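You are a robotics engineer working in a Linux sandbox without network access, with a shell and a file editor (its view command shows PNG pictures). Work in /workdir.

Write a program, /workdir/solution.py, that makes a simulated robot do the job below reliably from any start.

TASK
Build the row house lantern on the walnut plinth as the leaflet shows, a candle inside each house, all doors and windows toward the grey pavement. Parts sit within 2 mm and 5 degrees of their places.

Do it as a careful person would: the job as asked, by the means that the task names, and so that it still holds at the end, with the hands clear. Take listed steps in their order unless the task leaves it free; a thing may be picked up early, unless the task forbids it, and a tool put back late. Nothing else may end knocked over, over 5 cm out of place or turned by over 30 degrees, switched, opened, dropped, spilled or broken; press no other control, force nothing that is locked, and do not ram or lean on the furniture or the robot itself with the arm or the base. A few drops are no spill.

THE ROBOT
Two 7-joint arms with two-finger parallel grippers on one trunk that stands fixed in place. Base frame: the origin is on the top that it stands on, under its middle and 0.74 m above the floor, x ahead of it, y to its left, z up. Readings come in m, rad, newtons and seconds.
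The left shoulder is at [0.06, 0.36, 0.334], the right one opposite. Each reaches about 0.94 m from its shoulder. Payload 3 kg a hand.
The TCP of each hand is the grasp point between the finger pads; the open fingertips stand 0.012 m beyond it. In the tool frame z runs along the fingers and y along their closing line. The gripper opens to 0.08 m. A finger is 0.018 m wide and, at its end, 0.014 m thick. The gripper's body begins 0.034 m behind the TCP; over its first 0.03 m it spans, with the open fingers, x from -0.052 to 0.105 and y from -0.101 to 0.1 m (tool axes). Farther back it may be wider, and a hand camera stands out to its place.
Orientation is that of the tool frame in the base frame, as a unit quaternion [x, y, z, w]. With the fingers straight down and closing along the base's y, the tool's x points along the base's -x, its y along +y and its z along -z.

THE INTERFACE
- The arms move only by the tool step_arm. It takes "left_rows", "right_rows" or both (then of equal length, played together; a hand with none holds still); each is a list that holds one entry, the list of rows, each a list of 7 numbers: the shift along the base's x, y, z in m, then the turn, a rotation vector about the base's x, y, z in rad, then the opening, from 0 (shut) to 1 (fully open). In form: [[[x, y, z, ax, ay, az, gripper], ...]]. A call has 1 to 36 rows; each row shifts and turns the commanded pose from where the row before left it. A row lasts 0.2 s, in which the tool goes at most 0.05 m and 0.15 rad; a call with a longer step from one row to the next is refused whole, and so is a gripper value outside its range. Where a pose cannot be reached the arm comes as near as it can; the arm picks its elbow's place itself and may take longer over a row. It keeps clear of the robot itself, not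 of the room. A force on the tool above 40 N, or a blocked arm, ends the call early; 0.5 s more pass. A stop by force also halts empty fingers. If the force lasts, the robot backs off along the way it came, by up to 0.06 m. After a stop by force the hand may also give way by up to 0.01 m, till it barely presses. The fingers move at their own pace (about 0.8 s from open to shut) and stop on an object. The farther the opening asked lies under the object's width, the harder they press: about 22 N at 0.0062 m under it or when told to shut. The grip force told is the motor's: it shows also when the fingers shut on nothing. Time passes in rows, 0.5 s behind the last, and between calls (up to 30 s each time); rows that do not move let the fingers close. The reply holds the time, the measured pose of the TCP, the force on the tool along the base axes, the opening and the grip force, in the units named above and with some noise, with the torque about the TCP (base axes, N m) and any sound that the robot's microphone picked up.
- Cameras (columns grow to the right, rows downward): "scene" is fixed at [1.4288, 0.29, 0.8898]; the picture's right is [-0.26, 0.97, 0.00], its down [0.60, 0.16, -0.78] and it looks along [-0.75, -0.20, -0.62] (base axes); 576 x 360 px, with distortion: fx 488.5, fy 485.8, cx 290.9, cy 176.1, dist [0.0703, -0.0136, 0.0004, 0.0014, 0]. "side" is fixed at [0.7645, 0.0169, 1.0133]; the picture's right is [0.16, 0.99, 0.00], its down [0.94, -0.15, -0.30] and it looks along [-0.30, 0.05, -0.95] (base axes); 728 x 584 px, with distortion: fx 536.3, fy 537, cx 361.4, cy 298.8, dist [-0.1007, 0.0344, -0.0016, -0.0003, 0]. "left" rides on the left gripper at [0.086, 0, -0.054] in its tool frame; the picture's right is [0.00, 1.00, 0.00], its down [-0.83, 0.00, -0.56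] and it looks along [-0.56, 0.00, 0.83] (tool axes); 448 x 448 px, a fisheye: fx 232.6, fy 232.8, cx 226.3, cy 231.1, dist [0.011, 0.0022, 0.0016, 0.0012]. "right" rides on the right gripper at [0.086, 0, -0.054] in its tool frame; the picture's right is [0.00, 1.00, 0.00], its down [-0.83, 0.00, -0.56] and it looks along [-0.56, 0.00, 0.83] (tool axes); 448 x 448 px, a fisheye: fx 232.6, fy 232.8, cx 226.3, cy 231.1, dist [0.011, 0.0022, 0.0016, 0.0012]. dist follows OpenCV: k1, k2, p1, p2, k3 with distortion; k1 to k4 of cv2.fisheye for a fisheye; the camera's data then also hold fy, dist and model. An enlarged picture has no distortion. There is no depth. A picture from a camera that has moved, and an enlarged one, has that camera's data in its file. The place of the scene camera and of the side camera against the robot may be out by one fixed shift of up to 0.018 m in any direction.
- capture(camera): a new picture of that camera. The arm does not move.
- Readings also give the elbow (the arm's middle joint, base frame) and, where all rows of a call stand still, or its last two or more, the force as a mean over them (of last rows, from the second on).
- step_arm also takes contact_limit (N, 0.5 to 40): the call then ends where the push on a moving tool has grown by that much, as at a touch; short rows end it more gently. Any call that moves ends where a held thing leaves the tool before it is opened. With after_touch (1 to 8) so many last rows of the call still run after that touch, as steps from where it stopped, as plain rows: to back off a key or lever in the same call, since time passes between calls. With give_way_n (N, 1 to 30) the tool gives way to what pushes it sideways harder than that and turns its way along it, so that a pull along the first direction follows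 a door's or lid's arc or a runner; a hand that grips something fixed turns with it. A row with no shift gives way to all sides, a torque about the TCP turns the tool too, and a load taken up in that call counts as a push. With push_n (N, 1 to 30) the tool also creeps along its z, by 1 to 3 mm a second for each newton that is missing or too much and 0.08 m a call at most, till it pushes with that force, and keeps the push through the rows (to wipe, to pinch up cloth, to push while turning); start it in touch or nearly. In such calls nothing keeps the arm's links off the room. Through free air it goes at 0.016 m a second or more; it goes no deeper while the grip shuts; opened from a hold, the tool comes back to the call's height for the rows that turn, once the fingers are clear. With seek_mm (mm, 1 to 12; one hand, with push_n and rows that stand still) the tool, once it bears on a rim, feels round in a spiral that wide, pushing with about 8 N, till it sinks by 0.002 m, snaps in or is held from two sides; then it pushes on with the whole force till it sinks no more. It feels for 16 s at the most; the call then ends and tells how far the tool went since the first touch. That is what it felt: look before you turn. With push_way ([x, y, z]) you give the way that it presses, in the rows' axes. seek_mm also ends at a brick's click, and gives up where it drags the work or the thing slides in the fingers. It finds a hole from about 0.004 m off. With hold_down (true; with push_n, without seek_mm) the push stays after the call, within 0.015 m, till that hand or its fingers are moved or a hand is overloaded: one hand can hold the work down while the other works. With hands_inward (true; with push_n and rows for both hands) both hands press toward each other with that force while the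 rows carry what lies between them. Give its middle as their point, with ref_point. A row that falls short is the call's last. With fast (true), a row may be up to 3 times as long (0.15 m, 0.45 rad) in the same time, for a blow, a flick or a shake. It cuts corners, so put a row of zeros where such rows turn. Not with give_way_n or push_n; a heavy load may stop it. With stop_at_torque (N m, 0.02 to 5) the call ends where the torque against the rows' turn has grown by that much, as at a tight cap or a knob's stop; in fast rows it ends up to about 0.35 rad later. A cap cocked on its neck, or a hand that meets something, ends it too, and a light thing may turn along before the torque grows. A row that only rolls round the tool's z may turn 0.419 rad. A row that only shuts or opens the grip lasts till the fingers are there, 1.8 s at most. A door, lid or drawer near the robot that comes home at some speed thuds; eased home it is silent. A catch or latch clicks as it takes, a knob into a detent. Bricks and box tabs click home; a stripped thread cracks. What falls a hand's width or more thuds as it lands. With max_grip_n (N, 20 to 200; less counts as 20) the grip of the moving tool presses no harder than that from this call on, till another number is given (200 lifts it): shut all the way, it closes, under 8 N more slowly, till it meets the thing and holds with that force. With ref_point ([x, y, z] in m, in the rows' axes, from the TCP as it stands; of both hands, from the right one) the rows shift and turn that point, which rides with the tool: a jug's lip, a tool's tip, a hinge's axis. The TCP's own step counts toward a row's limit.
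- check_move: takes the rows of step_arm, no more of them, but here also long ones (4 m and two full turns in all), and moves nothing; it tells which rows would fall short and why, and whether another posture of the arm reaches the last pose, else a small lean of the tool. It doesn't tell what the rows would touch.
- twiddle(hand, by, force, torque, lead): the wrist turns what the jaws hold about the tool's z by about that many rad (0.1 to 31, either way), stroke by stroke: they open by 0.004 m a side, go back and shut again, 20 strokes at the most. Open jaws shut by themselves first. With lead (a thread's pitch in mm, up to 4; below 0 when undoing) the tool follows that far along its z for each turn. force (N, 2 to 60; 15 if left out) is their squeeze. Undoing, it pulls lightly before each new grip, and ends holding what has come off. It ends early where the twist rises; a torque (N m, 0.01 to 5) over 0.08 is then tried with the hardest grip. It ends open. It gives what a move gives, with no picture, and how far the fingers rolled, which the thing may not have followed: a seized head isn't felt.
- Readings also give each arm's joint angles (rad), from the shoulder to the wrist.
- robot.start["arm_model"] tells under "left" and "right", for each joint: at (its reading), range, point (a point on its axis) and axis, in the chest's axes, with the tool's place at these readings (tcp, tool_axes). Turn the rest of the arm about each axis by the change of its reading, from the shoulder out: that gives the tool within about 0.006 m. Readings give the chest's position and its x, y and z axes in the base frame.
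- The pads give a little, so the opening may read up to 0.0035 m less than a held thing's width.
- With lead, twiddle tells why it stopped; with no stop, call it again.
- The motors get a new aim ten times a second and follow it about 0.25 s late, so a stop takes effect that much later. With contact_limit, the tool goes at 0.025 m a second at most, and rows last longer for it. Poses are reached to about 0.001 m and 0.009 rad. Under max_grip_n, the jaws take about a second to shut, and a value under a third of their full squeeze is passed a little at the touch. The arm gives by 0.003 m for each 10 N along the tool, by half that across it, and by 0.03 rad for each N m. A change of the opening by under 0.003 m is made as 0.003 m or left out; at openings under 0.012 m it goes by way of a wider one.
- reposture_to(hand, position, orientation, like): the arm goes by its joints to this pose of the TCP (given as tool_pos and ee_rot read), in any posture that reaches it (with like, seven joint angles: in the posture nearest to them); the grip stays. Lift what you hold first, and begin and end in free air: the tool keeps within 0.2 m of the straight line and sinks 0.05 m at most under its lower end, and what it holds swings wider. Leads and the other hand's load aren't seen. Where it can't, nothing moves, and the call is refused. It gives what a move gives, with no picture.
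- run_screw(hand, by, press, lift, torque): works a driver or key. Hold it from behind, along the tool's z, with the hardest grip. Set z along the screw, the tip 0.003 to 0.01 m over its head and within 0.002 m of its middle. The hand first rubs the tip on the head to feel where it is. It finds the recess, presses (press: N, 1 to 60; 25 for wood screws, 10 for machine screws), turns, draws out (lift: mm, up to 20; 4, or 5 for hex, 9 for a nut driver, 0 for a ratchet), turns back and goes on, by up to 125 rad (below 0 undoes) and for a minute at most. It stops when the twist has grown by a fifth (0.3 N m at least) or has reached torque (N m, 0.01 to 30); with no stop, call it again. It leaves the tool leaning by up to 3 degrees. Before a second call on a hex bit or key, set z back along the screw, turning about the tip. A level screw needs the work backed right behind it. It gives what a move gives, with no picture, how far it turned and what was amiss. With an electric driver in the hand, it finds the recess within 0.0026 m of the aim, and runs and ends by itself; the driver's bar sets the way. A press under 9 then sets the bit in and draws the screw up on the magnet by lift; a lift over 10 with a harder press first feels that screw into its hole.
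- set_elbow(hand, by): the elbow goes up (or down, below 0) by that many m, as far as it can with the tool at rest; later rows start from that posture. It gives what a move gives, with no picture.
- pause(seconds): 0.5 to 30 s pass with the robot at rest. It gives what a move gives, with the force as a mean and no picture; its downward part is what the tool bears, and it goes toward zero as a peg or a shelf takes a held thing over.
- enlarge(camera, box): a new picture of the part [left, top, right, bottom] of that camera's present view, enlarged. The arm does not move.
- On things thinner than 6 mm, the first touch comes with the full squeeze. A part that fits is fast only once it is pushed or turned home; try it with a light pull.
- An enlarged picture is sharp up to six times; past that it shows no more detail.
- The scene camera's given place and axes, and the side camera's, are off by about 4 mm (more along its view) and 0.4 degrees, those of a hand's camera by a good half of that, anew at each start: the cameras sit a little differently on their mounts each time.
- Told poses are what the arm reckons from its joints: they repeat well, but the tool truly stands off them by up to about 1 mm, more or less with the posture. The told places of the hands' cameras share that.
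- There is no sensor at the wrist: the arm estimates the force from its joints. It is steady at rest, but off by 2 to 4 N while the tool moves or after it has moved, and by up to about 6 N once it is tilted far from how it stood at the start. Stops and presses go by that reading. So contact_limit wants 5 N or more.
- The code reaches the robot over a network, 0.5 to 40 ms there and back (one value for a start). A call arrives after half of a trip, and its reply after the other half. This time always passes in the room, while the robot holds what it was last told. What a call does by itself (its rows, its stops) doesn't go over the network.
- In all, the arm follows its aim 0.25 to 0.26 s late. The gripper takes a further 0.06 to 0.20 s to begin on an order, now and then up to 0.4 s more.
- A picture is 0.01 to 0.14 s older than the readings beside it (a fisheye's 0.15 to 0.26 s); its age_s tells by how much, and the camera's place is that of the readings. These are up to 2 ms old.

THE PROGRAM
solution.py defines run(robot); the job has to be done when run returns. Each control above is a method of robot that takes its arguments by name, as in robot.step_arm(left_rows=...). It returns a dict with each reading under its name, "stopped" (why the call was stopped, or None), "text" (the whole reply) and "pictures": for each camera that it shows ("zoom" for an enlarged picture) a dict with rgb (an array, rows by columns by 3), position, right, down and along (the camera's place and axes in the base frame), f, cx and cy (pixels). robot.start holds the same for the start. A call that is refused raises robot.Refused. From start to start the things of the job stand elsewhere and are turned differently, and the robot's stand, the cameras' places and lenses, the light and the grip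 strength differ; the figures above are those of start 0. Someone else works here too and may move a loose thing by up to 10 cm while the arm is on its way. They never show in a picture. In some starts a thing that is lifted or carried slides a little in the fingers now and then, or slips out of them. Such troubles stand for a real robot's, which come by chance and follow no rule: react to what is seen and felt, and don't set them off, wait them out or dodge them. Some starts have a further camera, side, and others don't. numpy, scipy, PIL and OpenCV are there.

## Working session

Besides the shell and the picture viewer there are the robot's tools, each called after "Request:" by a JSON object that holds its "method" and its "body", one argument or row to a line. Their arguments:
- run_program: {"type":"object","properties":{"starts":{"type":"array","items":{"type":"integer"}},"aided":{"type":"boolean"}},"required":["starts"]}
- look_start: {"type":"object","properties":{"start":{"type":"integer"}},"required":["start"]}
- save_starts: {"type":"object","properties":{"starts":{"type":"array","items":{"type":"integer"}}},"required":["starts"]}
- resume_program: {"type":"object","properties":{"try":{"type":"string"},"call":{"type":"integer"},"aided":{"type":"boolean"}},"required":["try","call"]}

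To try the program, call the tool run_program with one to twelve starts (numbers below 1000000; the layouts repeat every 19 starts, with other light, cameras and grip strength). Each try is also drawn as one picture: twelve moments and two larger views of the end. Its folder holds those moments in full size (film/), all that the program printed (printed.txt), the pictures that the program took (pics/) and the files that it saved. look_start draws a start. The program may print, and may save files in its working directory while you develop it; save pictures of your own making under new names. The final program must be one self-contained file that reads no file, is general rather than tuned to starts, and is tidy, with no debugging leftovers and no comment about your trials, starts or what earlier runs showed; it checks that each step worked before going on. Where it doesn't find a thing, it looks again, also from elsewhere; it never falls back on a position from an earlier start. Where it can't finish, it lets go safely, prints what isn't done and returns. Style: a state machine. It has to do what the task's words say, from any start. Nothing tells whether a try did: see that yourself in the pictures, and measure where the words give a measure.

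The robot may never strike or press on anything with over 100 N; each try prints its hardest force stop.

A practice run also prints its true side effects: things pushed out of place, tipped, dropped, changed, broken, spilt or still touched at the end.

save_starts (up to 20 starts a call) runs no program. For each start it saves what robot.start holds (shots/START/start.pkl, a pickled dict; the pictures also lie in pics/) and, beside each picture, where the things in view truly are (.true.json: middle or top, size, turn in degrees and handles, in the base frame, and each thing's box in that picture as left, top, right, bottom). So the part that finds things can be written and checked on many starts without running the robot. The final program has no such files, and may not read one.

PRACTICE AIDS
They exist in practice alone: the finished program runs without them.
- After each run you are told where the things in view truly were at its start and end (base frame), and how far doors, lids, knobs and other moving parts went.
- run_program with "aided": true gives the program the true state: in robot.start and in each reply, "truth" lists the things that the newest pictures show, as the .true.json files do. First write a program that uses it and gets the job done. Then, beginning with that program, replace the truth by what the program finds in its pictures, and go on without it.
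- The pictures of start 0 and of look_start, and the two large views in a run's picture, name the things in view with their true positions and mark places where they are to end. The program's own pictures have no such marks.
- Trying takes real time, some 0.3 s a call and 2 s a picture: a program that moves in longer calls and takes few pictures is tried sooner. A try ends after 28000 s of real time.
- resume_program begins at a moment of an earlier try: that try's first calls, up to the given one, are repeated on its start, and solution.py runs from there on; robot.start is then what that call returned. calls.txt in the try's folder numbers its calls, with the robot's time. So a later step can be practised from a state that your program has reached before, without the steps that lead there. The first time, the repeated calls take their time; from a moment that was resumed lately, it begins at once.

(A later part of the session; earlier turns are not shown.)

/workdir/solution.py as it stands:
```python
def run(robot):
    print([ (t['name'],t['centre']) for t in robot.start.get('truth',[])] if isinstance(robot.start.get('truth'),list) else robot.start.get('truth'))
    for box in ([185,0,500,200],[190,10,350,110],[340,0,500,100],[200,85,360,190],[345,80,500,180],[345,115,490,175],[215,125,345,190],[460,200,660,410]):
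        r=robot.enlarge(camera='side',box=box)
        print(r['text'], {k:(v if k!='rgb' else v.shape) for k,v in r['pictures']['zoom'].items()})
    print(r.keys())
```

View /tmp/a.png

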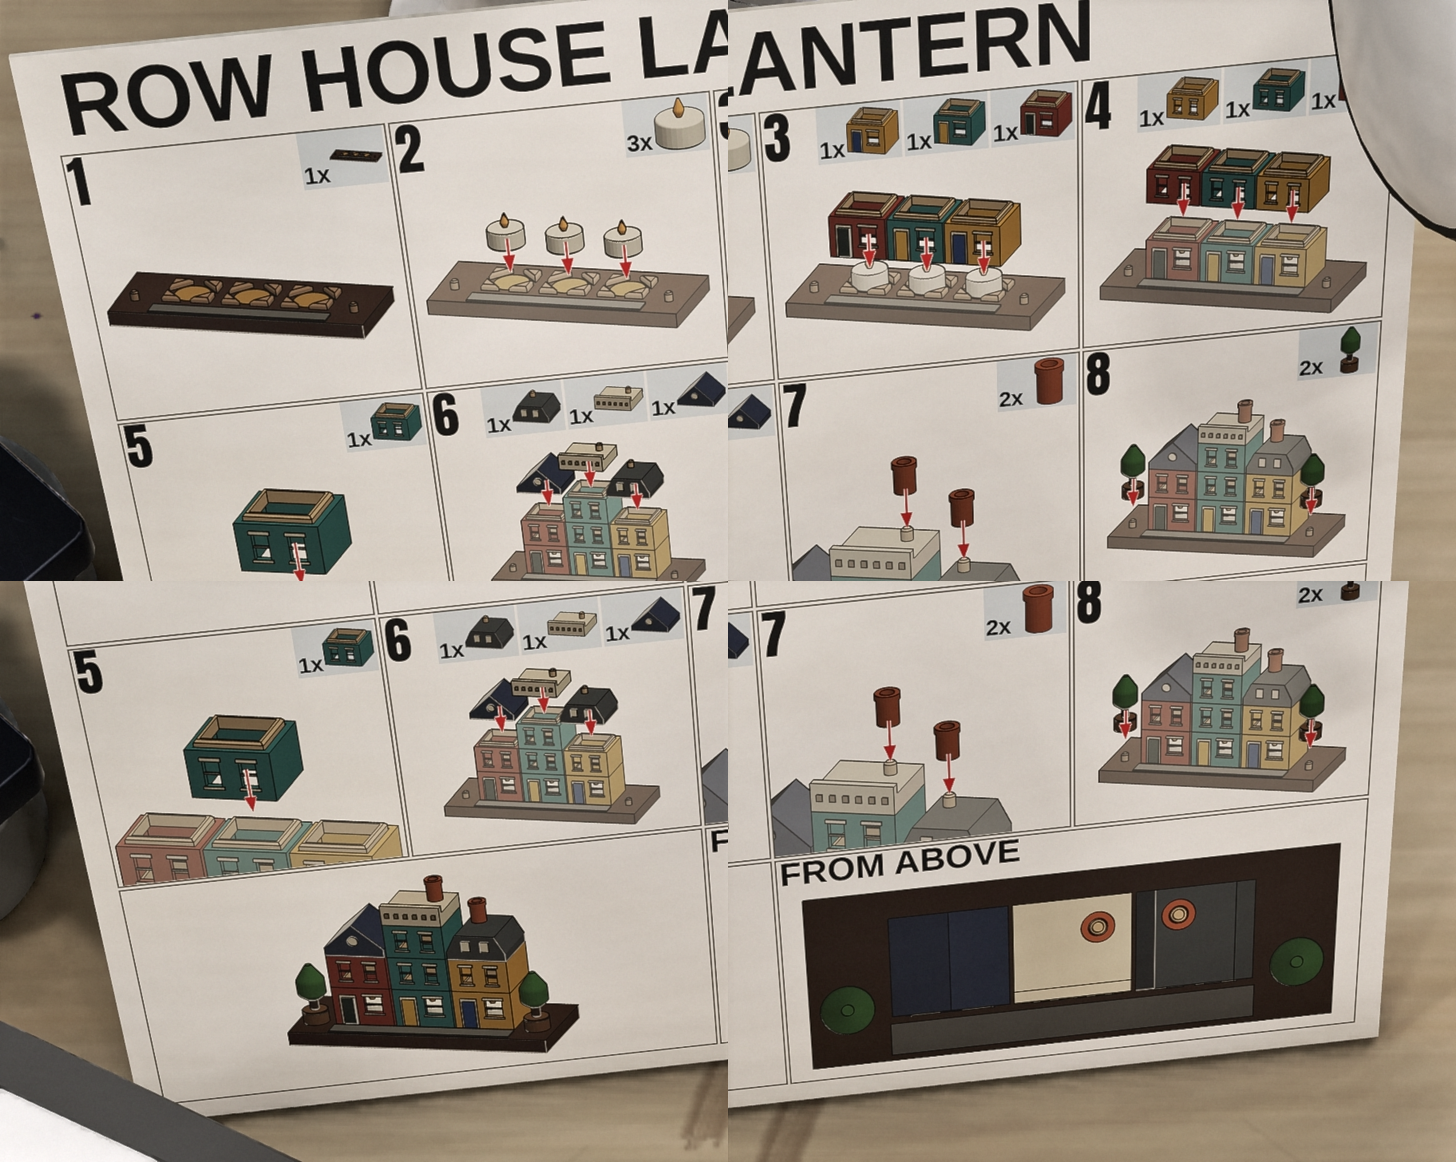

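View /tmp/b.png

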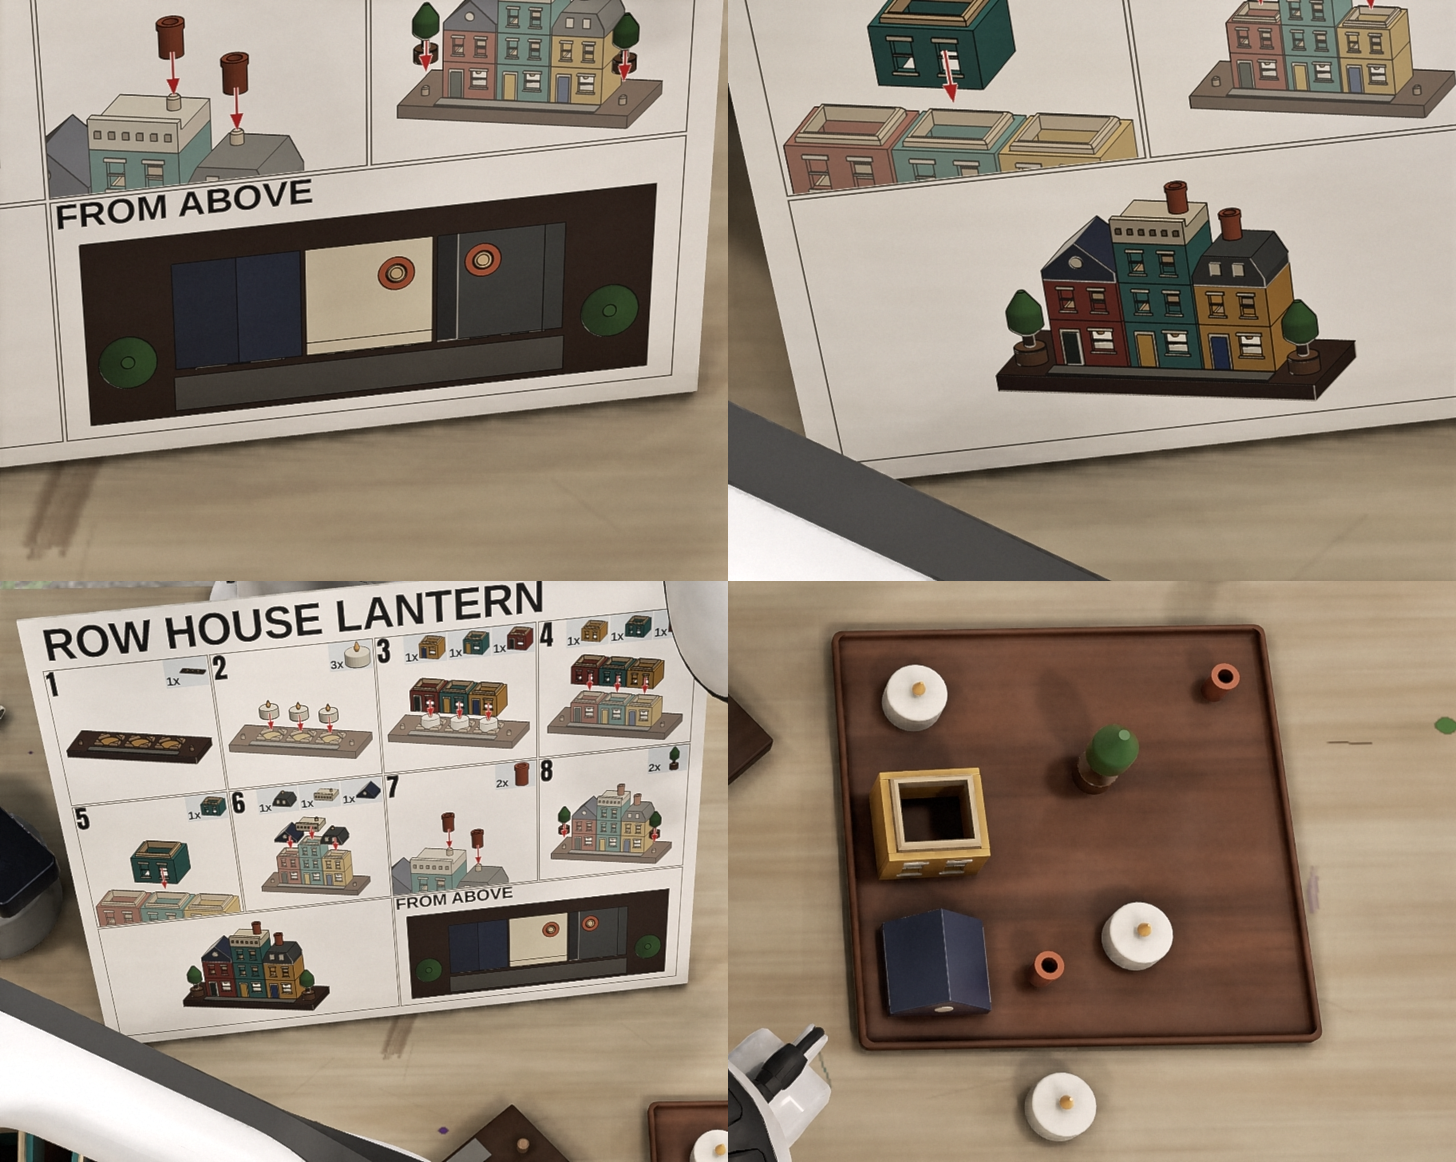

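```bash
cd /workdir; mkdir -p dev; cat > dev/util.py <<'EOF'
import json,glob,pickle,numpy as np,cv2
np.set_printoptions(precision=4,suppress=True,linewidth=200)
def truth(s):
    th={}
    for f in sorted(glob.glob(f'/workdir/shots/{s}/pics/*.true.json')):
        for t in json.load(open(f))['things']:
            th[(t['name'],tuple(t['centre']))]=t
    return list(th.values())
def start(s): return pickle.load(open(f'/workdir/shots/{s}/start.pkl','rb'))
def loadpic(path):
    path=path.replace('.png','').replace('.json','')
    d=json.load(open(path+'.json'))
    for k in ('position','right','down','along','dist'):
        if k in d: d[k]=np.array(d[k],float)
    d['rgb']=cv2.imread(path+'.png')[:,:,::-1].copy()
    return d
def project(p,P):
    P=np.asarray(P,float)-p['position']
    x,y,z=P@p['right'],P@p['down'],P@p['along']
    fy=p.get('fy',p['f']); m=p.get('model')
    if m=='fisheye':
        r=np.hypot(x,y)+1e-12; t=np.arctan2(r,z); k=p['dist']; t2=t*t
        td=t*(1+t2*(k[0]+t2*(k[1]+t2*(k[2]+t2*k[3])))); a,b=x/r*td,y/r*td
    else:
        a,b=x/z,y/z
        if m=='radial':
            k1,k2,p1,p2,k3=p['dist']; r2=a*a+b*b; g=1+r2*(k1+r2*(k2+r2*k3))
            a,b=a*g+2*p1*a*b+p2*(r2+2*a*a),b*g+p1*(r2+2*b*b)+2*p2*a*b
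    return np.stack([p['cx']+p['f']*a,p['cy']+fy*b],-1)
def ortho(p,x0,x1,y0,y1,z,res):
    xs=np.arange(x1,x0,-res); ys=np.arange(y1,y0,-res)
    X,Y=np.meshgrid(xs,ys,indexing='ij')
    uv=project(p,np.stack([X,Y,X*0+z],-1)).astype(np.float32)
    return cv2.remap(p['rgb'],uv[...,0],uv[...,1],cv2.INTER_LINEAR)
def save(n,im): cv2.imwrite(n,np.ascontiguousarray(im[:,:,::-1]))
def grid(ims,n):
    h=max(i.shape[0] for i in ims); w=max(i.shape[1] for i in ims)
    ims=[np.pad(i,((0,h-i.shape[0]),(0,w-i.shape[1]),(0,0))) for i in ims]
    while len(ims)%n: ims.append(ims[0]*0)
    return np.vstack([np.hstack(ims[i:i+n]) for i in range(0,len(ims),n)])
EOF
cd dev; python3 -c "
from util import *
for s in range(19):
    print(s,' | '.join('%s %.0f,%.0f,%.0f y%d%s'%(''.join(w[0] for w in t['name'].split()[:2]),t['centre'][0]*1e3,t['centre'][1]*1e3,t['foot_top_z'][0]*1e3,t['yaw'],(' T%d'%t['tilt']) if t['tilt'] else '') for t in sorted(truth(s),key=lambda t:t['name'])))
ims=[]
for s in range(19):
    im=ortho(start(s)['pictures']['side'],-0.1,0.9,-0.5,0.6,0.0,0.003)
    cv2.putText(im,str(s),(5,25),0,0.8,(255,0,0),2); ims.append(im)
save('/tmp/a.png',grid(ims,5))
"
```

```text
0 bc 521,210,5 y43 | bc 488,301,0 y-175 | bc 717,259,5 y103 | cp 572,218,5 y-72 | cp 782,168,0 y-162 | fr 273,-112,5 y52 | gr 634,97,5 y46 | mr 110,-197,5 y53 | rg 288,-226,5 y53 | ru 337,-159,5 y52 | tg 174,-244,5 y51 | tu 209,-64,5 y50 | tu 160,-130,5 y55 | wp 474,-14,0 y170 | yg 224,-178,5 y53 | yu 578,153,5 y47
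1 bc 521,210,5 y43 | bc 704,187,5 y-172 | bc 734,85,0 y-24 | cp 643,339,5 y-16 | cp 679,136,5 y73 | fr 285,-139,5 y44 | gr 634,97,5 y46 | mr 111,-200,5 y45 | rg 283,-255,5 y45 | ru 341,-196,5 y44 | tg 168,-257,5 y42 | tu 228,-83,5 y42 | tu 170,-141,5 y47 | wp 426,13,0 y-95 | yg 226,-198,5 y45 | yu 578,153,5 y47
2 bc 507,247,5 y47 | bc 521,406,0 y-77 | bc 606,367,5 y-158 | cp 562,273,5 y162 | cp 659,281,5 y49 | fr 250,-104,5 y44 | gr 626,140,5 y49 | mr 76,-165,5 y45 | rg 274,-308,0 y-21 | ru 306,-161,5 y44 | tg 132,-221,5 y42 | tu 193,-47,5 y42 | tu 134,-106,5 y47 | wp 444,38,0 y-11 | yg 211,-245,5 y-136 | yu 566,193,5 y50
3 bc 486,245,5 y43 | bc 672,219,5 y-153 | bc 526,404,0 y-150 | cp 511,312,5 y-100 | cp 668,280,5 y111 | fr 237,-93,5 y46 | gr 599,132,5 y46 | mr 66,-162,5 y47 | rg 240,-208,5 y48 | ru 296,-147,5 y47 | tg 181,-253,5 y130 | tu 178,-39,5 y45 | tu 122,-100,5 y50 | wp 455,16,0 y-31 | yg 305,-279,0 y-63 | yu 542,189,5 y47
4 bc 486,245,5 y43 | bc 696,123,0 y126 | bc 585,353,5 y105 | cp 463,316,0 y72 | cp 512,386,0 y-53 | fr 250,-104,5 y44 | gr 599,132,5 y46 | mr 76,-165,5 y45 | rg 223,-257,5 y-125 | ru 306,-161,5 y44 | tg 132,-221,5 y42 | tu 193,-47,5 y42 | tu 134,-106,5 y47 | wp 427,-18,0 y114 | yg 191,-163,5 y45 | yu 542,189,5 y47
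5 bc 486,245,5 y43 | bc 571,266,5 y-129 | bc 770,205,0 y-39 | cp 506,286,5 y-75 | cp 553,389,0 y45 | fr 247,-91,5 y47 | gr 599,132,5 y46 | mr 77,-162,5 y49 | rg 252,-206,5 y49 | ru 307,-143,5 y48 | tg 137,-215,5 y46 | tu 187,-38,5 y46 | tu 132,-100,5 y51 | wp 436,-1,0 y-66 | yg 283,-281,0 y49 | yu 542,189,5 y47
6 bc 518,201,5 y54 | bc 647,204,5 y-51 | bc 699,143,5 y-173 | cp 662,252,5 y-19 | cp 564,234,5 y152 | fr 240,-95,5 y42 | gr 649,111,5 y56 | mr 65,-151,5 y43 | rg 178,-280,5 y-129 | ru 296,-153,5 y43 | tg 120,-209,5 y41 | tu 185,-37,5 y41 | tu 125,-94,5 y46 | wp 417,37,0 y118 | yg 180,-152,5 y43 | yu 584,156,5 y57
7 bc 521,210,5 y43 | bc 709,63,0 y-48 | bc 530,345,0 y-179 | cp 773,141,0 y-98 | cp 687,216,5 y-118 | fr 285,-139,5 y44 | gr 634,97,5 y46 | mr 111,-200,5 y45 | rg 283,-255,5 y45 | ru 341,-196,5 y44 | tg 210,-286,5 y-148 | tu 228,-83,5 y42 | tu 170,-141,5 y47 | wp 447,-40,0 y150 | yg 226,-198,5 y45 | yu 578,153,5 y47
8 bc 486,245,5 y43 | bc 588,280,5 y-95 | bc 658,191,5 y48 | cp 572,378,5 y102 | cp 747,170,0 y82 | fr 250,-104,5 y44 | gr 599,132,5 y46 | mr 76,-165,5 y45 | rg 247,-219,5 y45 | ru 306,-161,5 y44 | tg 146,-244,5 y-26 | tu 193,-47,5 y42 | tu 134,-106,5 y47 | wp 435,5,0 y-128 | yg 191,-163,5 y45 | yu 542,189,5 y47
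9 bc 521,210,5 y43 | bc 523,334,0 y42 | bc 680,284,5 y135 | cp 665,139,5 y79 | cp 702,224,5 y-50 | fr 285,-139,5 y44 | gr 634,97,5 y46 | mr 111,-200,5 y45 | rg 165,-252,5 y34 | ru 342,-196,5 y44 | tg 219,-313,5 y70 | tu 228,-83,5 y42 | tu 170,-141,5 y47 | wp 404,-89,0 y136 | yg 226,-198,5 y45 | yu 578,153,5 y47
10 bc 486,245,5 y43 | bc 474,521,0 y-140 | bc 762,183,0 y93 | cp 636,218,5 y-116 | cp 508,283,5 y175 | fr 250,-104,5 y44 | gr 599,132,5 y46 | mr 76,-165,5 y45 | rg 325,-261,0 y102 | ru 306,-161,5 y44 | tg 132,-221,5 y42 | tu 193,-47,5 y42 | tu 134,-106,5 y47 | wp 403,19,0 y-92 | yg 222,-197,5 y95 | yu 542,189,5 y47
11 bc 486,245,5 y43 | bc 627,209,5 y-90 | bc 658,290,5 y-56 | cp 636,334,5 y-115 | cp 470,347,0 y-159 | fr 239,-102,5 y41 | gr 599,132,5 y46 | mr 62,-154,5 y42 | rg 179,-265,5 y180 | ru 292,-161,5 y41 | tg 116,-213,5 y40 | tu 185,-43,5 y39 | tu 123,-98,5 y44 | wp 427,-23,0 y103 | yg 177,-158,5 y42 | yu 542,189,5 y47
12 bc 486,245,5 y43 | bc 631,220,5 y-129 | bc 771,193,0 y110 | cp 670,282,5 y-109 | cp 472,335,0 y17 | fr 236,-80,5 y48 | gr 599,132,5 y46 | mr 67,-154,5 y49 | rg 243,-195,5 y50 | ru 297,-132,5 y49 | tg 153,-229,5 y166 | tu 175,-28,5 y47 | tu 121,-91,5 y51 | wp 406,-18,0 y120 | yg 182,-143,5 y49 | yu 542,189,5 y47
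13 bc 486,245,5 y43 | bc 702,128,0 y127 | bc 771,201,0 y169 | cp 651,160,5 y33 | cp 537,283,5 y39 | fr 250,-104,5 y44 | gr 599,132,5 y46 | mr 76,-165,5 y45 | rg 217,-247,5 y-114 | ru 306,-161,5 y44 | tg 132,-221,5 y42 | tu 193,-47,5 y42 | tu 134,-106,5 y47 | wp 388,56,0 y-167 | yg 191,-163,5 y45 | yu 542,189,5 y47
14 bc 486,245,5 y43 | bc 690,263,5 y26 | bc 658,191,5 y48 | cp 586,374,5 y-43 | cp 760,189,0 y121 | fr 233,-83,5 y47 | gr 599,132,5 y46 | mr 63,-153,5 y48 | rg 237,-198,5 y48 | ru 293,-136,5 y47 | tg 123,-206,5 y46 | tu 174,-29,5 y45 | tu 118,-91,5 y50 | wp 406,23,0 y156 | yg 178,-145,5 y48 | yu 542,189,5 y47
15 bc 486,245,5 y43 | bc 653,269,5 y-169 | bc 716,222,5 y-46 | cp 653,186,5 y88 | cp 479,338,-4 y43 T87 | fr 250,-104,5 y44 | gr 599,132,5 y46 | mr 76,-165,5 y45 | rg 247,-219,5 y45 | ru 306,-161,5 y44 | tg 153,-222,5 y46 | tu 193,-47,5 y42 | tu 134,-106,5 y47 | wp 412,-5,0 y-76 | yg 191,-163,5 y45 | yu 542,189,5 y47
16 bc 486,245,5 y43 | bc 713,141,0 y-94 | bc 612,231,5 y-100 | cp 570,280,5 y97 | cp 614,323,5 y123 | fr 244,-106,5 y41 | gr 599,132,5 y46 | mr 68,-160,5 y43 | rg 237,-221,5 y43 | ru 298,-165,5 y42 | tg 122,-219,5 y40 | tu 189,-47,5 y40 | tu 128,-104,5 y45 | wp 432,24,0 y-14 | yg 183,-162,5 y43 | yu 542,189,5 y47
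17 bc 486,245,5 y43 | bc 709,131,0 y116 | bc 525,373,0 y134 | cp 709,209,5 y-53 | cp 629,312,5 y-34 | fr 250,-104,5 y44 | gr 599,132,5 y46 | mr 76,-165,5 y45 | rg 206,-269,5 y-138 | ru 306,-161,5 y44 | tg 132,-221,5 y42 | tu 193,-47,5 y42 | tu 134,-106,5 y47 | wp 428,48,0 y-49 | yg 191,-163,5 y45 | yu 542,189,5 y47
18 bc 486,245,5 y43 | bc 587,237,5 y-80 | bc 453,336,0 y95 | cp 526,399,0 y-124 | cp 558,417,0 y124 | fr 237,-95,5 y42 | gr 599,132,5 y46 | mr 61,-151,5 y43 | rg 231,-210,5 y44 | ru 292,-153,5 y43 | tg 258,-327,0 y46 | tu 181,-37,5 y41 | tu 121,-94,5 y46 | wp 422,18,0 y-15 | yg 176,-152,5 y43 | yu 542,189,5 y47
```

View /tmp/a.png

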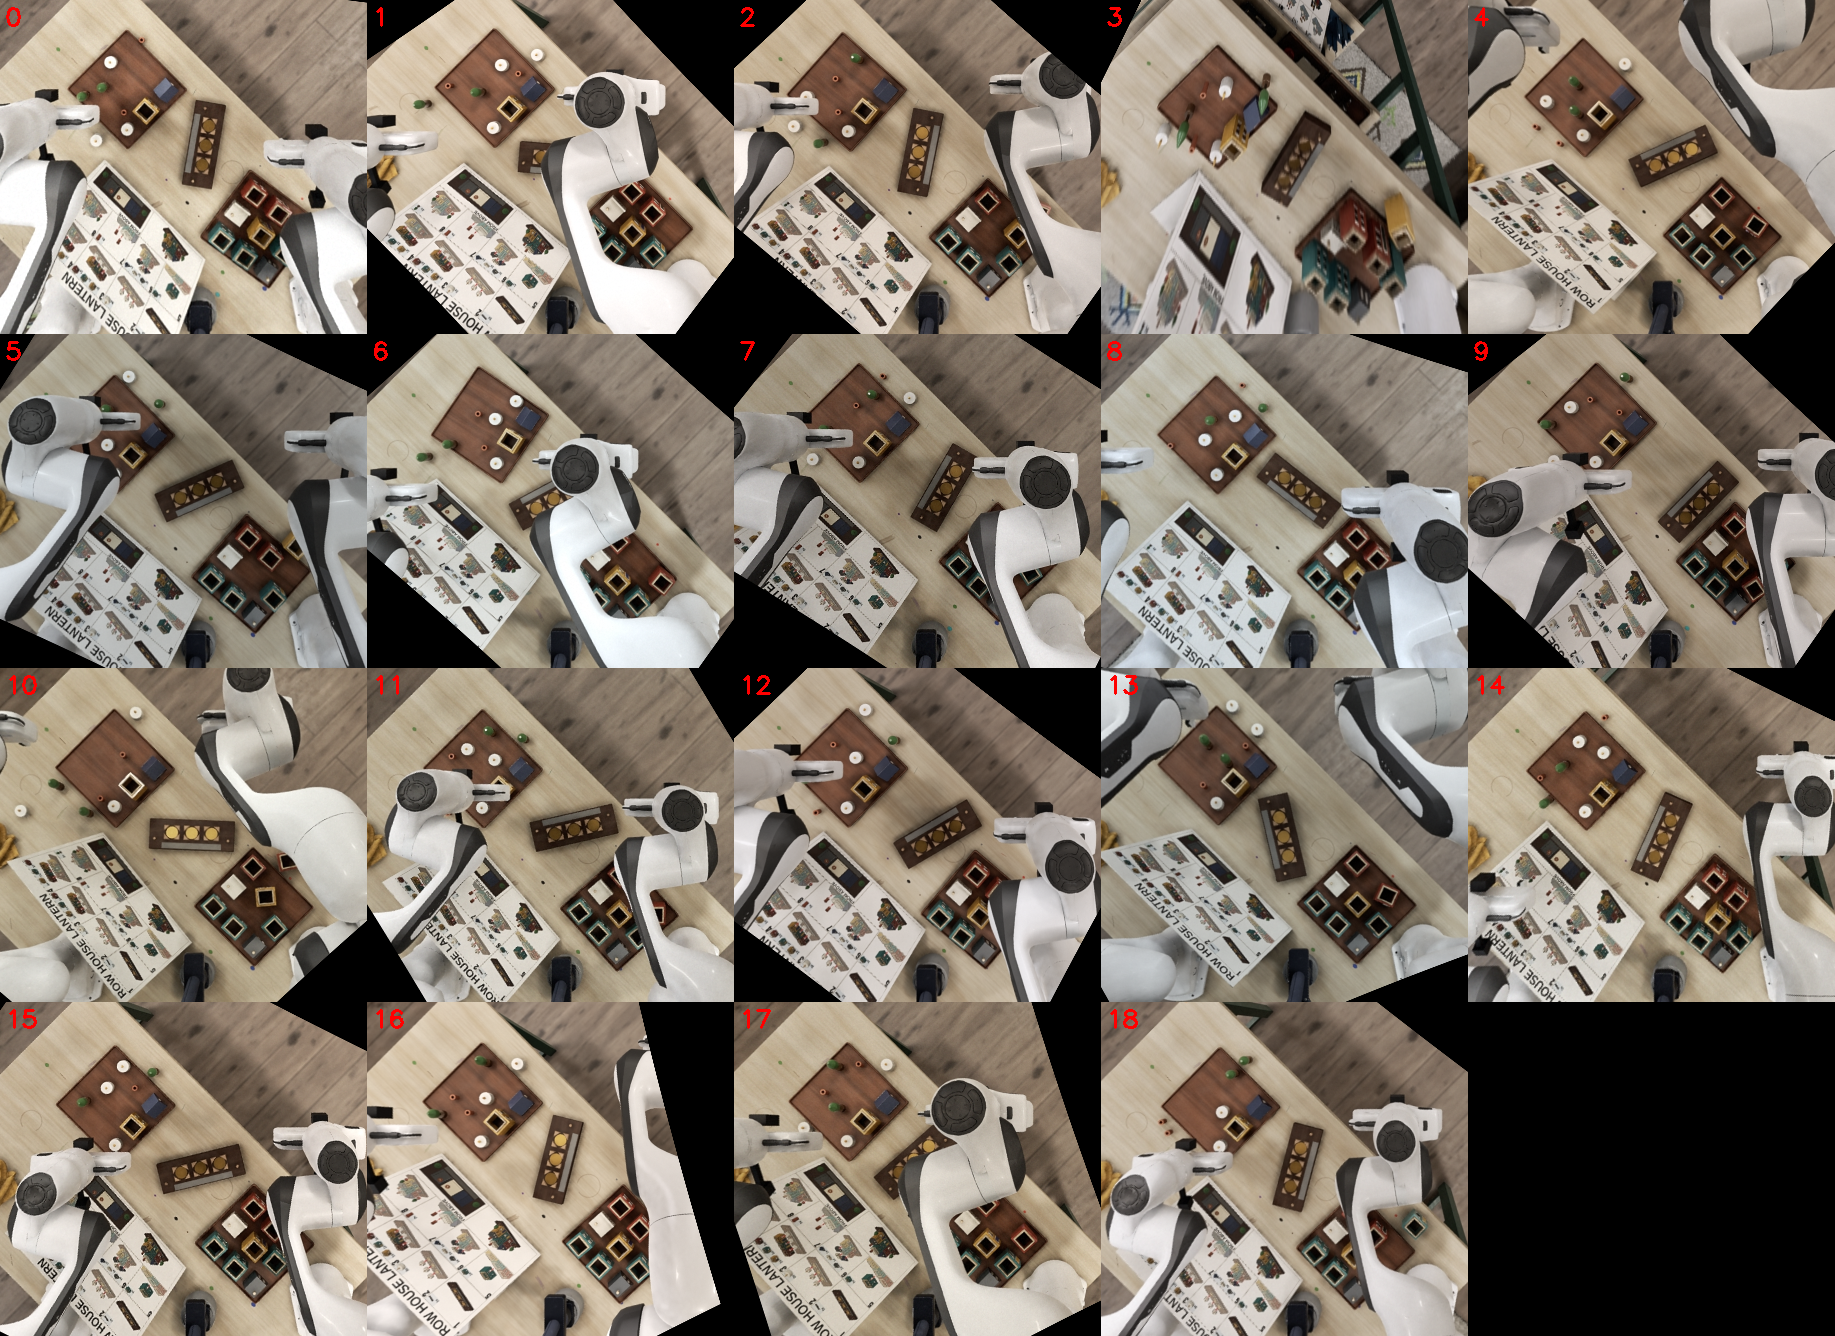

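```bash
cd /workdir; cat > dev/base.py <<'EOF'
import numpy as np, time
from scipy.spatial.transform import Rotation as Rot
def Rz(a): return Rot.from_rotvec([0,0,a]).as_matrix()
DOWN=np.diag([-1.,1,-1])
def ori(yaw,tilt=0): return Rz(np.radians(yaw))@DOWN@Rot.from_rotvec([0,np.radians(tilt),0]).as_matrix()
class B:
    def __init__(s,robot):
        s.r=robot; s.last=robot.start; s.g={'left':1,'right':1}
    def pose(s,h): return np.array(s.last[h+'_tool_pos']),Rot.from_quat(s.last[h+'_ee_rot']).as_matrix()
    def move(s,h,p,R=None,g=None,step=0.045,**kw):
        p0,R0=s.pose(h); R=R0 if R is None else R
        if g is not None: s.g[h]=g
        d=np.array(p)-p0; w=Rot.from_matrix(R@R0.T).as_rotvec()
        n=int(max(1,np.ceil(np.linalg.norm(d)/step),np.ceil(np.linalg.norm(w)/0.14)))
        rows=[list(d/n)+list(w/n)+[s.g[h]]]*n
        t=time.time()
        s.last=s.r.step_arm(**{h+'_rows':[rows]},**kw)
        p1,R1=s.pose(h)
        print('move',h,np.round(p,4),'err',np.round((p1-p)*1e3,2),np.round(np.degrees(Rot.from_matrix(R1@R.T).as_rotvec()),2),s.last['stopped'],'t',s.last['time'],'real %.1f'%(time.time()-t),list(s.last.get('pictures',{})),s.last[h+'_joint angles'],s.last[h+'_contact_force'])
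        return s.last
    def aim(s,h,target,yaw,dist,tilt=0):
        R=ori(yaw,tilt); cam=np.array(target)-dist*(R@np.array([-.562,0,.827]))
        return s.move(h,cam-R@np.array([.086,0,-.054]),R)
    def zoom(s,h,half,c=(226,231)):
        t=time.time()
        r=s.r.enlarge(camera=h,box=[int(c[0]-half),int(c[1]-half),int(c[0]+half),int(c[1]+half)])
        z=r['pictures']['zoom']; print('zoom',z['rgb'].shape,z['f'],z['cx'],z['cy'],z['along'],'real %.1f'%(time.time()-t)); return z
EOF
cat dev/base.py > solution.py; cat >> solution.py <<'EOF'
def run(robot):
    b=B(robot)
    r=b.move('right',[0.6,-0.35,0.3]); print(r['text'])
    b.move('left',[0.5,0.2,0.3])
    P=np.array([0.474,-0.014,0.016])
    b.aim('left',P,-100,0.22)
    b.zoom('left',140); b.zoom('left',60); b.zoom('left',60,(120,231)); b.zoom('left',60,(330,231))
    b.aim('left',P,-100,0.22,-34)
    b.zoom('left',140); b.zoom('left',60); b.zoom('left',60,(120,231)); b.zoom('left',60,(330,231))
    r=robot.capture(camera='left'); print(r['text'])
    r=robot.pause(seconds=0.5); print(r['text'], r.keys())
    r=robot.check_move(left_rows=[[[0.9,0,0,0,0,0,1]]]); print(r)
EOF
```

```text
(no output)
```

Request:
{"method": "run_program", "body": {
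  "starts": [0]
}}

```text
start 0: the program ran to its end; ended at 10 s after 15 calls; force stops 0; side effects: none; picture: runs/003_start0/film.png
truly, at the start (base frame, m): walnut plinth middle [0.474, -0.014, 0.013], turned 170.0 degrees; battery candle middle [0.521, 0.21, 0.021], turned 43.0 degrees; red ground floor piece middle [0.288, -0.226, 0.029], turned 53.0 degrees; red upper floor piece middle [0.337, -0.159, 0.026], turned 52.0 degrees; gable roof piece middle [0.634, 0.097, 0.023], turned 46.0 degrees; battery candle middle [0.488, 0.301, 0.016], turned -175.0 degrees; teal ground floor piece middle [0.174, -0.244, 0.029], turned 51.0 degrees; teal upper floor piece middle [0.209, -0.064, 0.026], turned 50.0 degrees; teal upper floor piece middle [0.16, -0.13, 0.026], turned 55.0 degrees; flat roof piece middle [0.273, -0.112, 0.017], turned 52.0 degrees; chimney pot middle [0.572, 0.218, 0.016], turned -72.0 degrees; battery candle middle [0.717, 0.259, 0.021], turned 103.0 degrees; yellow ground floor piece middle [0.224, -0.178, 0.029], turned 53.0 degrees; yellow upper floor piece middle [0.578, 0.153, 0.026], turned 47.0 degrees; mansard roof piece middle [0.11, -0.197, 0.023], turned 53.0 degrees; chimney pot middle [0.782, 0.168, 0.011], turned -162.0 degrees
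truly, at the end (base frame, m): walnut plinth middle [0.474, -0.014, 0.013], turned 170.0 degrees; battery candle middle [0.521, 0.21, 0.021], turned 43.0 degrees; red ground floor piece middle [0.288, -0.226, 0.029], turned 53.0 degrees; red upper floor piece middle [0.337, -0.159, 0.026], turned 52.0 degrees; gable roof piece middle [0.634, 0.097, 0.023], turned 46.0 degrees; battery candle middle [0.488, 0.301, 0.016], turned -175.0 degrees; teal ground floor piece middle [0.174, -0.244, 0.029], turned 51.0 degrees; teal upper floor piece middle [0.209, -0.064, 0.026], turned 50.0 degrees; teal upper floor piece middle [0.16, -0.13, 0.026], turned 55.0 degrees; flat roof piece middle [0.273, -0.112, 0.017], turned 52.0 degrees; chimney pot middle [0.572, 0.218, 0.016], turned -72.0 degrees; battery candle middle [0.717, 0.259, 0.021], turned 103.0 degrees; yellow ground floor piece middle [0.224, -0.178, 0.029], turned 53.0 degrees; yellow upper floor piece middle [0.578, 0.153, 0.026], turned 47.0 degrees; mansard roof piece middle [0.11, -0.197, 0.023], turned 53.0 degrees; chimney pot middle [0.782, 0.168, 0.011], turned -162.0 degrees
0.955, 0.326] [0.9, 0.3, 0.2]
move left [0.4805 0.0231 0.1439] err [ 0.56  0.33 -0.54] [0.26 0.22 0.18] None t 6.6 real 2.2 [] [0.367, 0.283, 0.304, 2.255, -0.145, 0.627, -0.967] [0.2, 1.2, 0.0]
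zoom (448, 448, 3) 282.3 224.5 224.0 [-0.0981 -0.5496 -0.8297] real 0.9
zoom (448, 448, 3) 831.3 224.9 224.0 [-0.0985 -0.5495 -0.8298] real 0.4
zoom (448, 448, 3) 656.3 580.2 224.1 [-0.0991 -0.549  -0.83  ] real 0.4
zoom (448, 448, 3) 664.4 -126.5 224.1 [-0.0997 -0.5487 -0.8301] real 0.4
move left [0.4918 0.0872 0.101 ] err [0.46 0.21 0.48] [-0.06 -0.49  0.05] None t 8.4 real 1.1 [] [-0.332, 0.436, 0.805, 2.402, 0.784, 0.382, -2.073] [0.7, -1.6, -3.6]
zoom (448, 448, 3) 282.3 224.5 224.0 [-0.1563 -0.9156 -0.3704] real 1.0
zoom (448, 448, 3) 831.3 224.9 224.0 [-0.1565 -0.9156 -0.3702] real 0.6
zoom (448, 448, 3) 656.3 580.2 224.1 [-0.1564 -0.9156 -0.3702] real 0.5
zoom (448, 448, 3) 664.4 -126.5 224.1 [-0.1565 -0.9156 -0.3702] real 0.5
taken
time: 9.7
left_tool_pos: [0.4923, 0.0872, 0.1016]
left_ee_rot: [0.733, 0.614, -0.222, 0.191]
left_contact_force: [0.5, -1.4, -3.6]
left_mean force: [0.51, -1.35, -3.62]
left_torque: [-0.07, 0.18, 0.15]
left_finger_gap: 0.0801
left_grasp_force: 0.0
left_joint angles: [-0.332, 0.435, 0.805, 2.402, 0.782, 0.382, -2.072]
left_elbow: [0.2539, 0.3639, 0.596]
right_tool_pos: [0.6003, -0.3493, 0.3]
right_ee_rot: [-0.001, 1.0, -0.001, 0.0]
right_contact_force: [1.4, 0.5, 0.2]
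right_mean force: [1.47, 0.54, 0.25]
right_torque: [0.08, 0.3, -0.01]
right_finger_gap: 0.0801
right_grasp_force: 0.0
right_joint angles: [0.04, 0.012, -0.019, 2.14, 0.0, 0.99, 0.019]
right_elbow: [0.146, -0.3579, 0.649]
chest position: [-0.0002, -0.0001, 0.3342]
chest axes: [[1.0, 0.0, 0.0], [0.0, 1.0, 0.0], [0.0, 0.0, 1.0]] dict_keys(['stopped', 'text', 'time', 'left_tool_pos', 'left_ee_rot', 'left_contact_force', 'left_mean force', 'left_torque', 'left_finger_gap', 'left_grasp_force', 'left_joint angles', 'left_elbow', 'right_tool_pos', 'right_ee_rot', 'right_contact_force', 'right_mean force', 'right_torque', 'right_finger_gap', 'right_grasp_force', 'right_joint angles', 'right_elbow', 'chest position', 'chest axes', 'pictures'])
{'stopped': None, 'text': 'left hand would fall short: row 1 (row 1: the arm is stretched; short by 0.562 m and 0.0 rad; no clear posture reaches the last pose from here)', 'left hand would fall short': 'row 1 (row 1: the arm is stretched; short by 0.562 m and 0.0 rad; no clear posture reaches the last pose from here)', 'pictures': {}}
```

```bash
cd /workdir; head -c 2500 runs/003_start0/printed.txt; ls runs/003_start0/pics; cd dev; python3 -c "
from util import *
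f=sorted(glob.glob('../runs/003_start0/pics/*zoom.png'))+sorted(glob.glob('../runs/003_start0/pics/0[1-9]*left.png'))
save('/tmp/a.png',grid([loadpic(x)['rgb'] for x in f],4))
"
```

```text
move right [ 0.6  -0.35  0.3 ] err [0.4 1.5 0.2] [-0.11 -0.    0.  ] None t 1.9 real 1.3 [] [0.04, 0.012, -0.019, 2.14, -0.002, 0.99, 0.019] [0.4, 0.8, 0.1]
time: 1.9
left_tool_pos: [0.6231, 0.3131, 0.2587]
left_ee_rot: [-0.001, 1.0, 0.0, 0.001]
left_contact_force: [0.4, -0.1, -0.1]
left_torque: [0.02, 0.03, -0.03]
left_finger_gap: 0.0801
left_grasp_force: 0.0
left_joint angles: [0.072, 0.131, 0.01, 2.103, -0.002, 0.906, 0.086]
left_elbow: [0.1831, 0.3499, 0.6369]
right_tool_pos: [0.6004, -0.3485, 0.3002]
right_ee_rot: [-0.001, 1.0, -0.001, 0.0]
right_contact_force: [0.4, 0.8, 0.1]
right_torque: [-0.03, 0.24, 0.03]
right_finger_gap: 0.0801
right_grasp_force: 0.0
right_joint angles: [0.04, 0.012, -0.019, 2.14, -0.002, 0.99, 0.019]
right_elbow: [0.146, -0.3579, 0.649]
right joints allow a turn about the tool's z of: [1.92, -3.665]
chest position: [-0.0002, -0.0001, 0.3342]
chest axes: [[1.0, 0.0, 0.0], [0.0, 1.0, 0.0], [0.0, 0.0, 1.0]]
move left [0.5 0.2 0.3] err [-1.  -0.6 -0.4] [ 0.   -0.11 -0.  ] None t 3.4 real 1.0 [] [0.202, -0.204, 0.145, 2.386, 0.033, 0.955, 0.326] [0.9, 0.3, 0.2]
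move left [0.4805 0.0231 0.1439] err [ 0.56  0.33 -0.54] [0.26 0.22 0.18] None t 6.6 real 2.2 [] [0.367, 0.283, 0.304, 2.255, -0.145, 0.627, -0.967] [0.2, 1.2, 0.0]
zoom (448, 448, 3) 282.3 224.5 224.0 [-0.0981 -0.5496 -0.8297] real 0.9
zoom (448, 448, 3) 831.3 224.9 224.0 [-0.0985 -0.5495 -0.8298] real 0.4
zoom (448, 448, 3) 656.3 580.2 224.1 [-0.0991 -0.549  -0.83  ] real 0.4
zoom (448, 448, 3) 664.4 -126.5 224.1 [-0.0997 -0.5487 -0.8301] real 0.4
move left [0.4918 0.0872 0.101 ] err [0.46 0.21 0.48] [-0.06 -0.49  0.05] None t 8.4 real 1.1 [] [-0.332, 0.436, 0.805, 2.402, 0.784, 0.382, -2.073] [0.7, -1.6, -3.6]
zoom (448, 448, 3) 282.3 224.5 224.0 [-0.1563 -0.9156 -0.3704] real 1.0
zoom (448, 448, 3) 831.3 224.9 224.0 [-0.1565 -0.9156 -0.3702] real 0.6
zoom (448, 448, 3) 656.3 580.2 224.1 [-0.1564 -0.9156 -0.3702] real 0.5
zoom (448, 448, 3) 664.4 -126.5 224.1 [-0.1565 -0.9156 -0.3702] real 0.5
taken
time: 9.7
left_tool_pos: [0.4923, 0.0872, 0.1016]
left_ee_rot: [0.733, 0.614, -0.222, 0.191]
left_contact_force: [0.5, -1.4, -3.6]
left_mean force: [0.51, -1.35, -3.62]
left_torque: [-0.07, 0.18, 0.15]
left_finger_gap: 0.0801
left_grasp_force: 0.0
left_joint angles: [-0.332, 0.435, 0.805, 2.402, 0.782, 0.382, -2.072]
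left_elbow: [0.2539, 0.3639, 0.596]
right_tool_pos: [0.6003, -0.3493, 0.3]
right_ee_rot: [-0.001, 1.0, -0.001, 0.0]
right_contact_force: [1.4, 0.5, 0.2]
right_mea000_left.json
000_left.png
000_right.json
000_right.png
000_scene.json
000_scene.png
000_side.json
000_side.png
005_zoom.json
005_zoom.png
006_zoom.json
006_zoom.png
007_zoom.json
007_zoom.png
008_zoom.json
008_zoom.png
010_zoom.json
010_zoom.png
011_zoom.json
011_zoom.png
012_zoom.json
012_zoom.png
013_zoom.json
013_zoom.png
014_left.json
014_left.png
```

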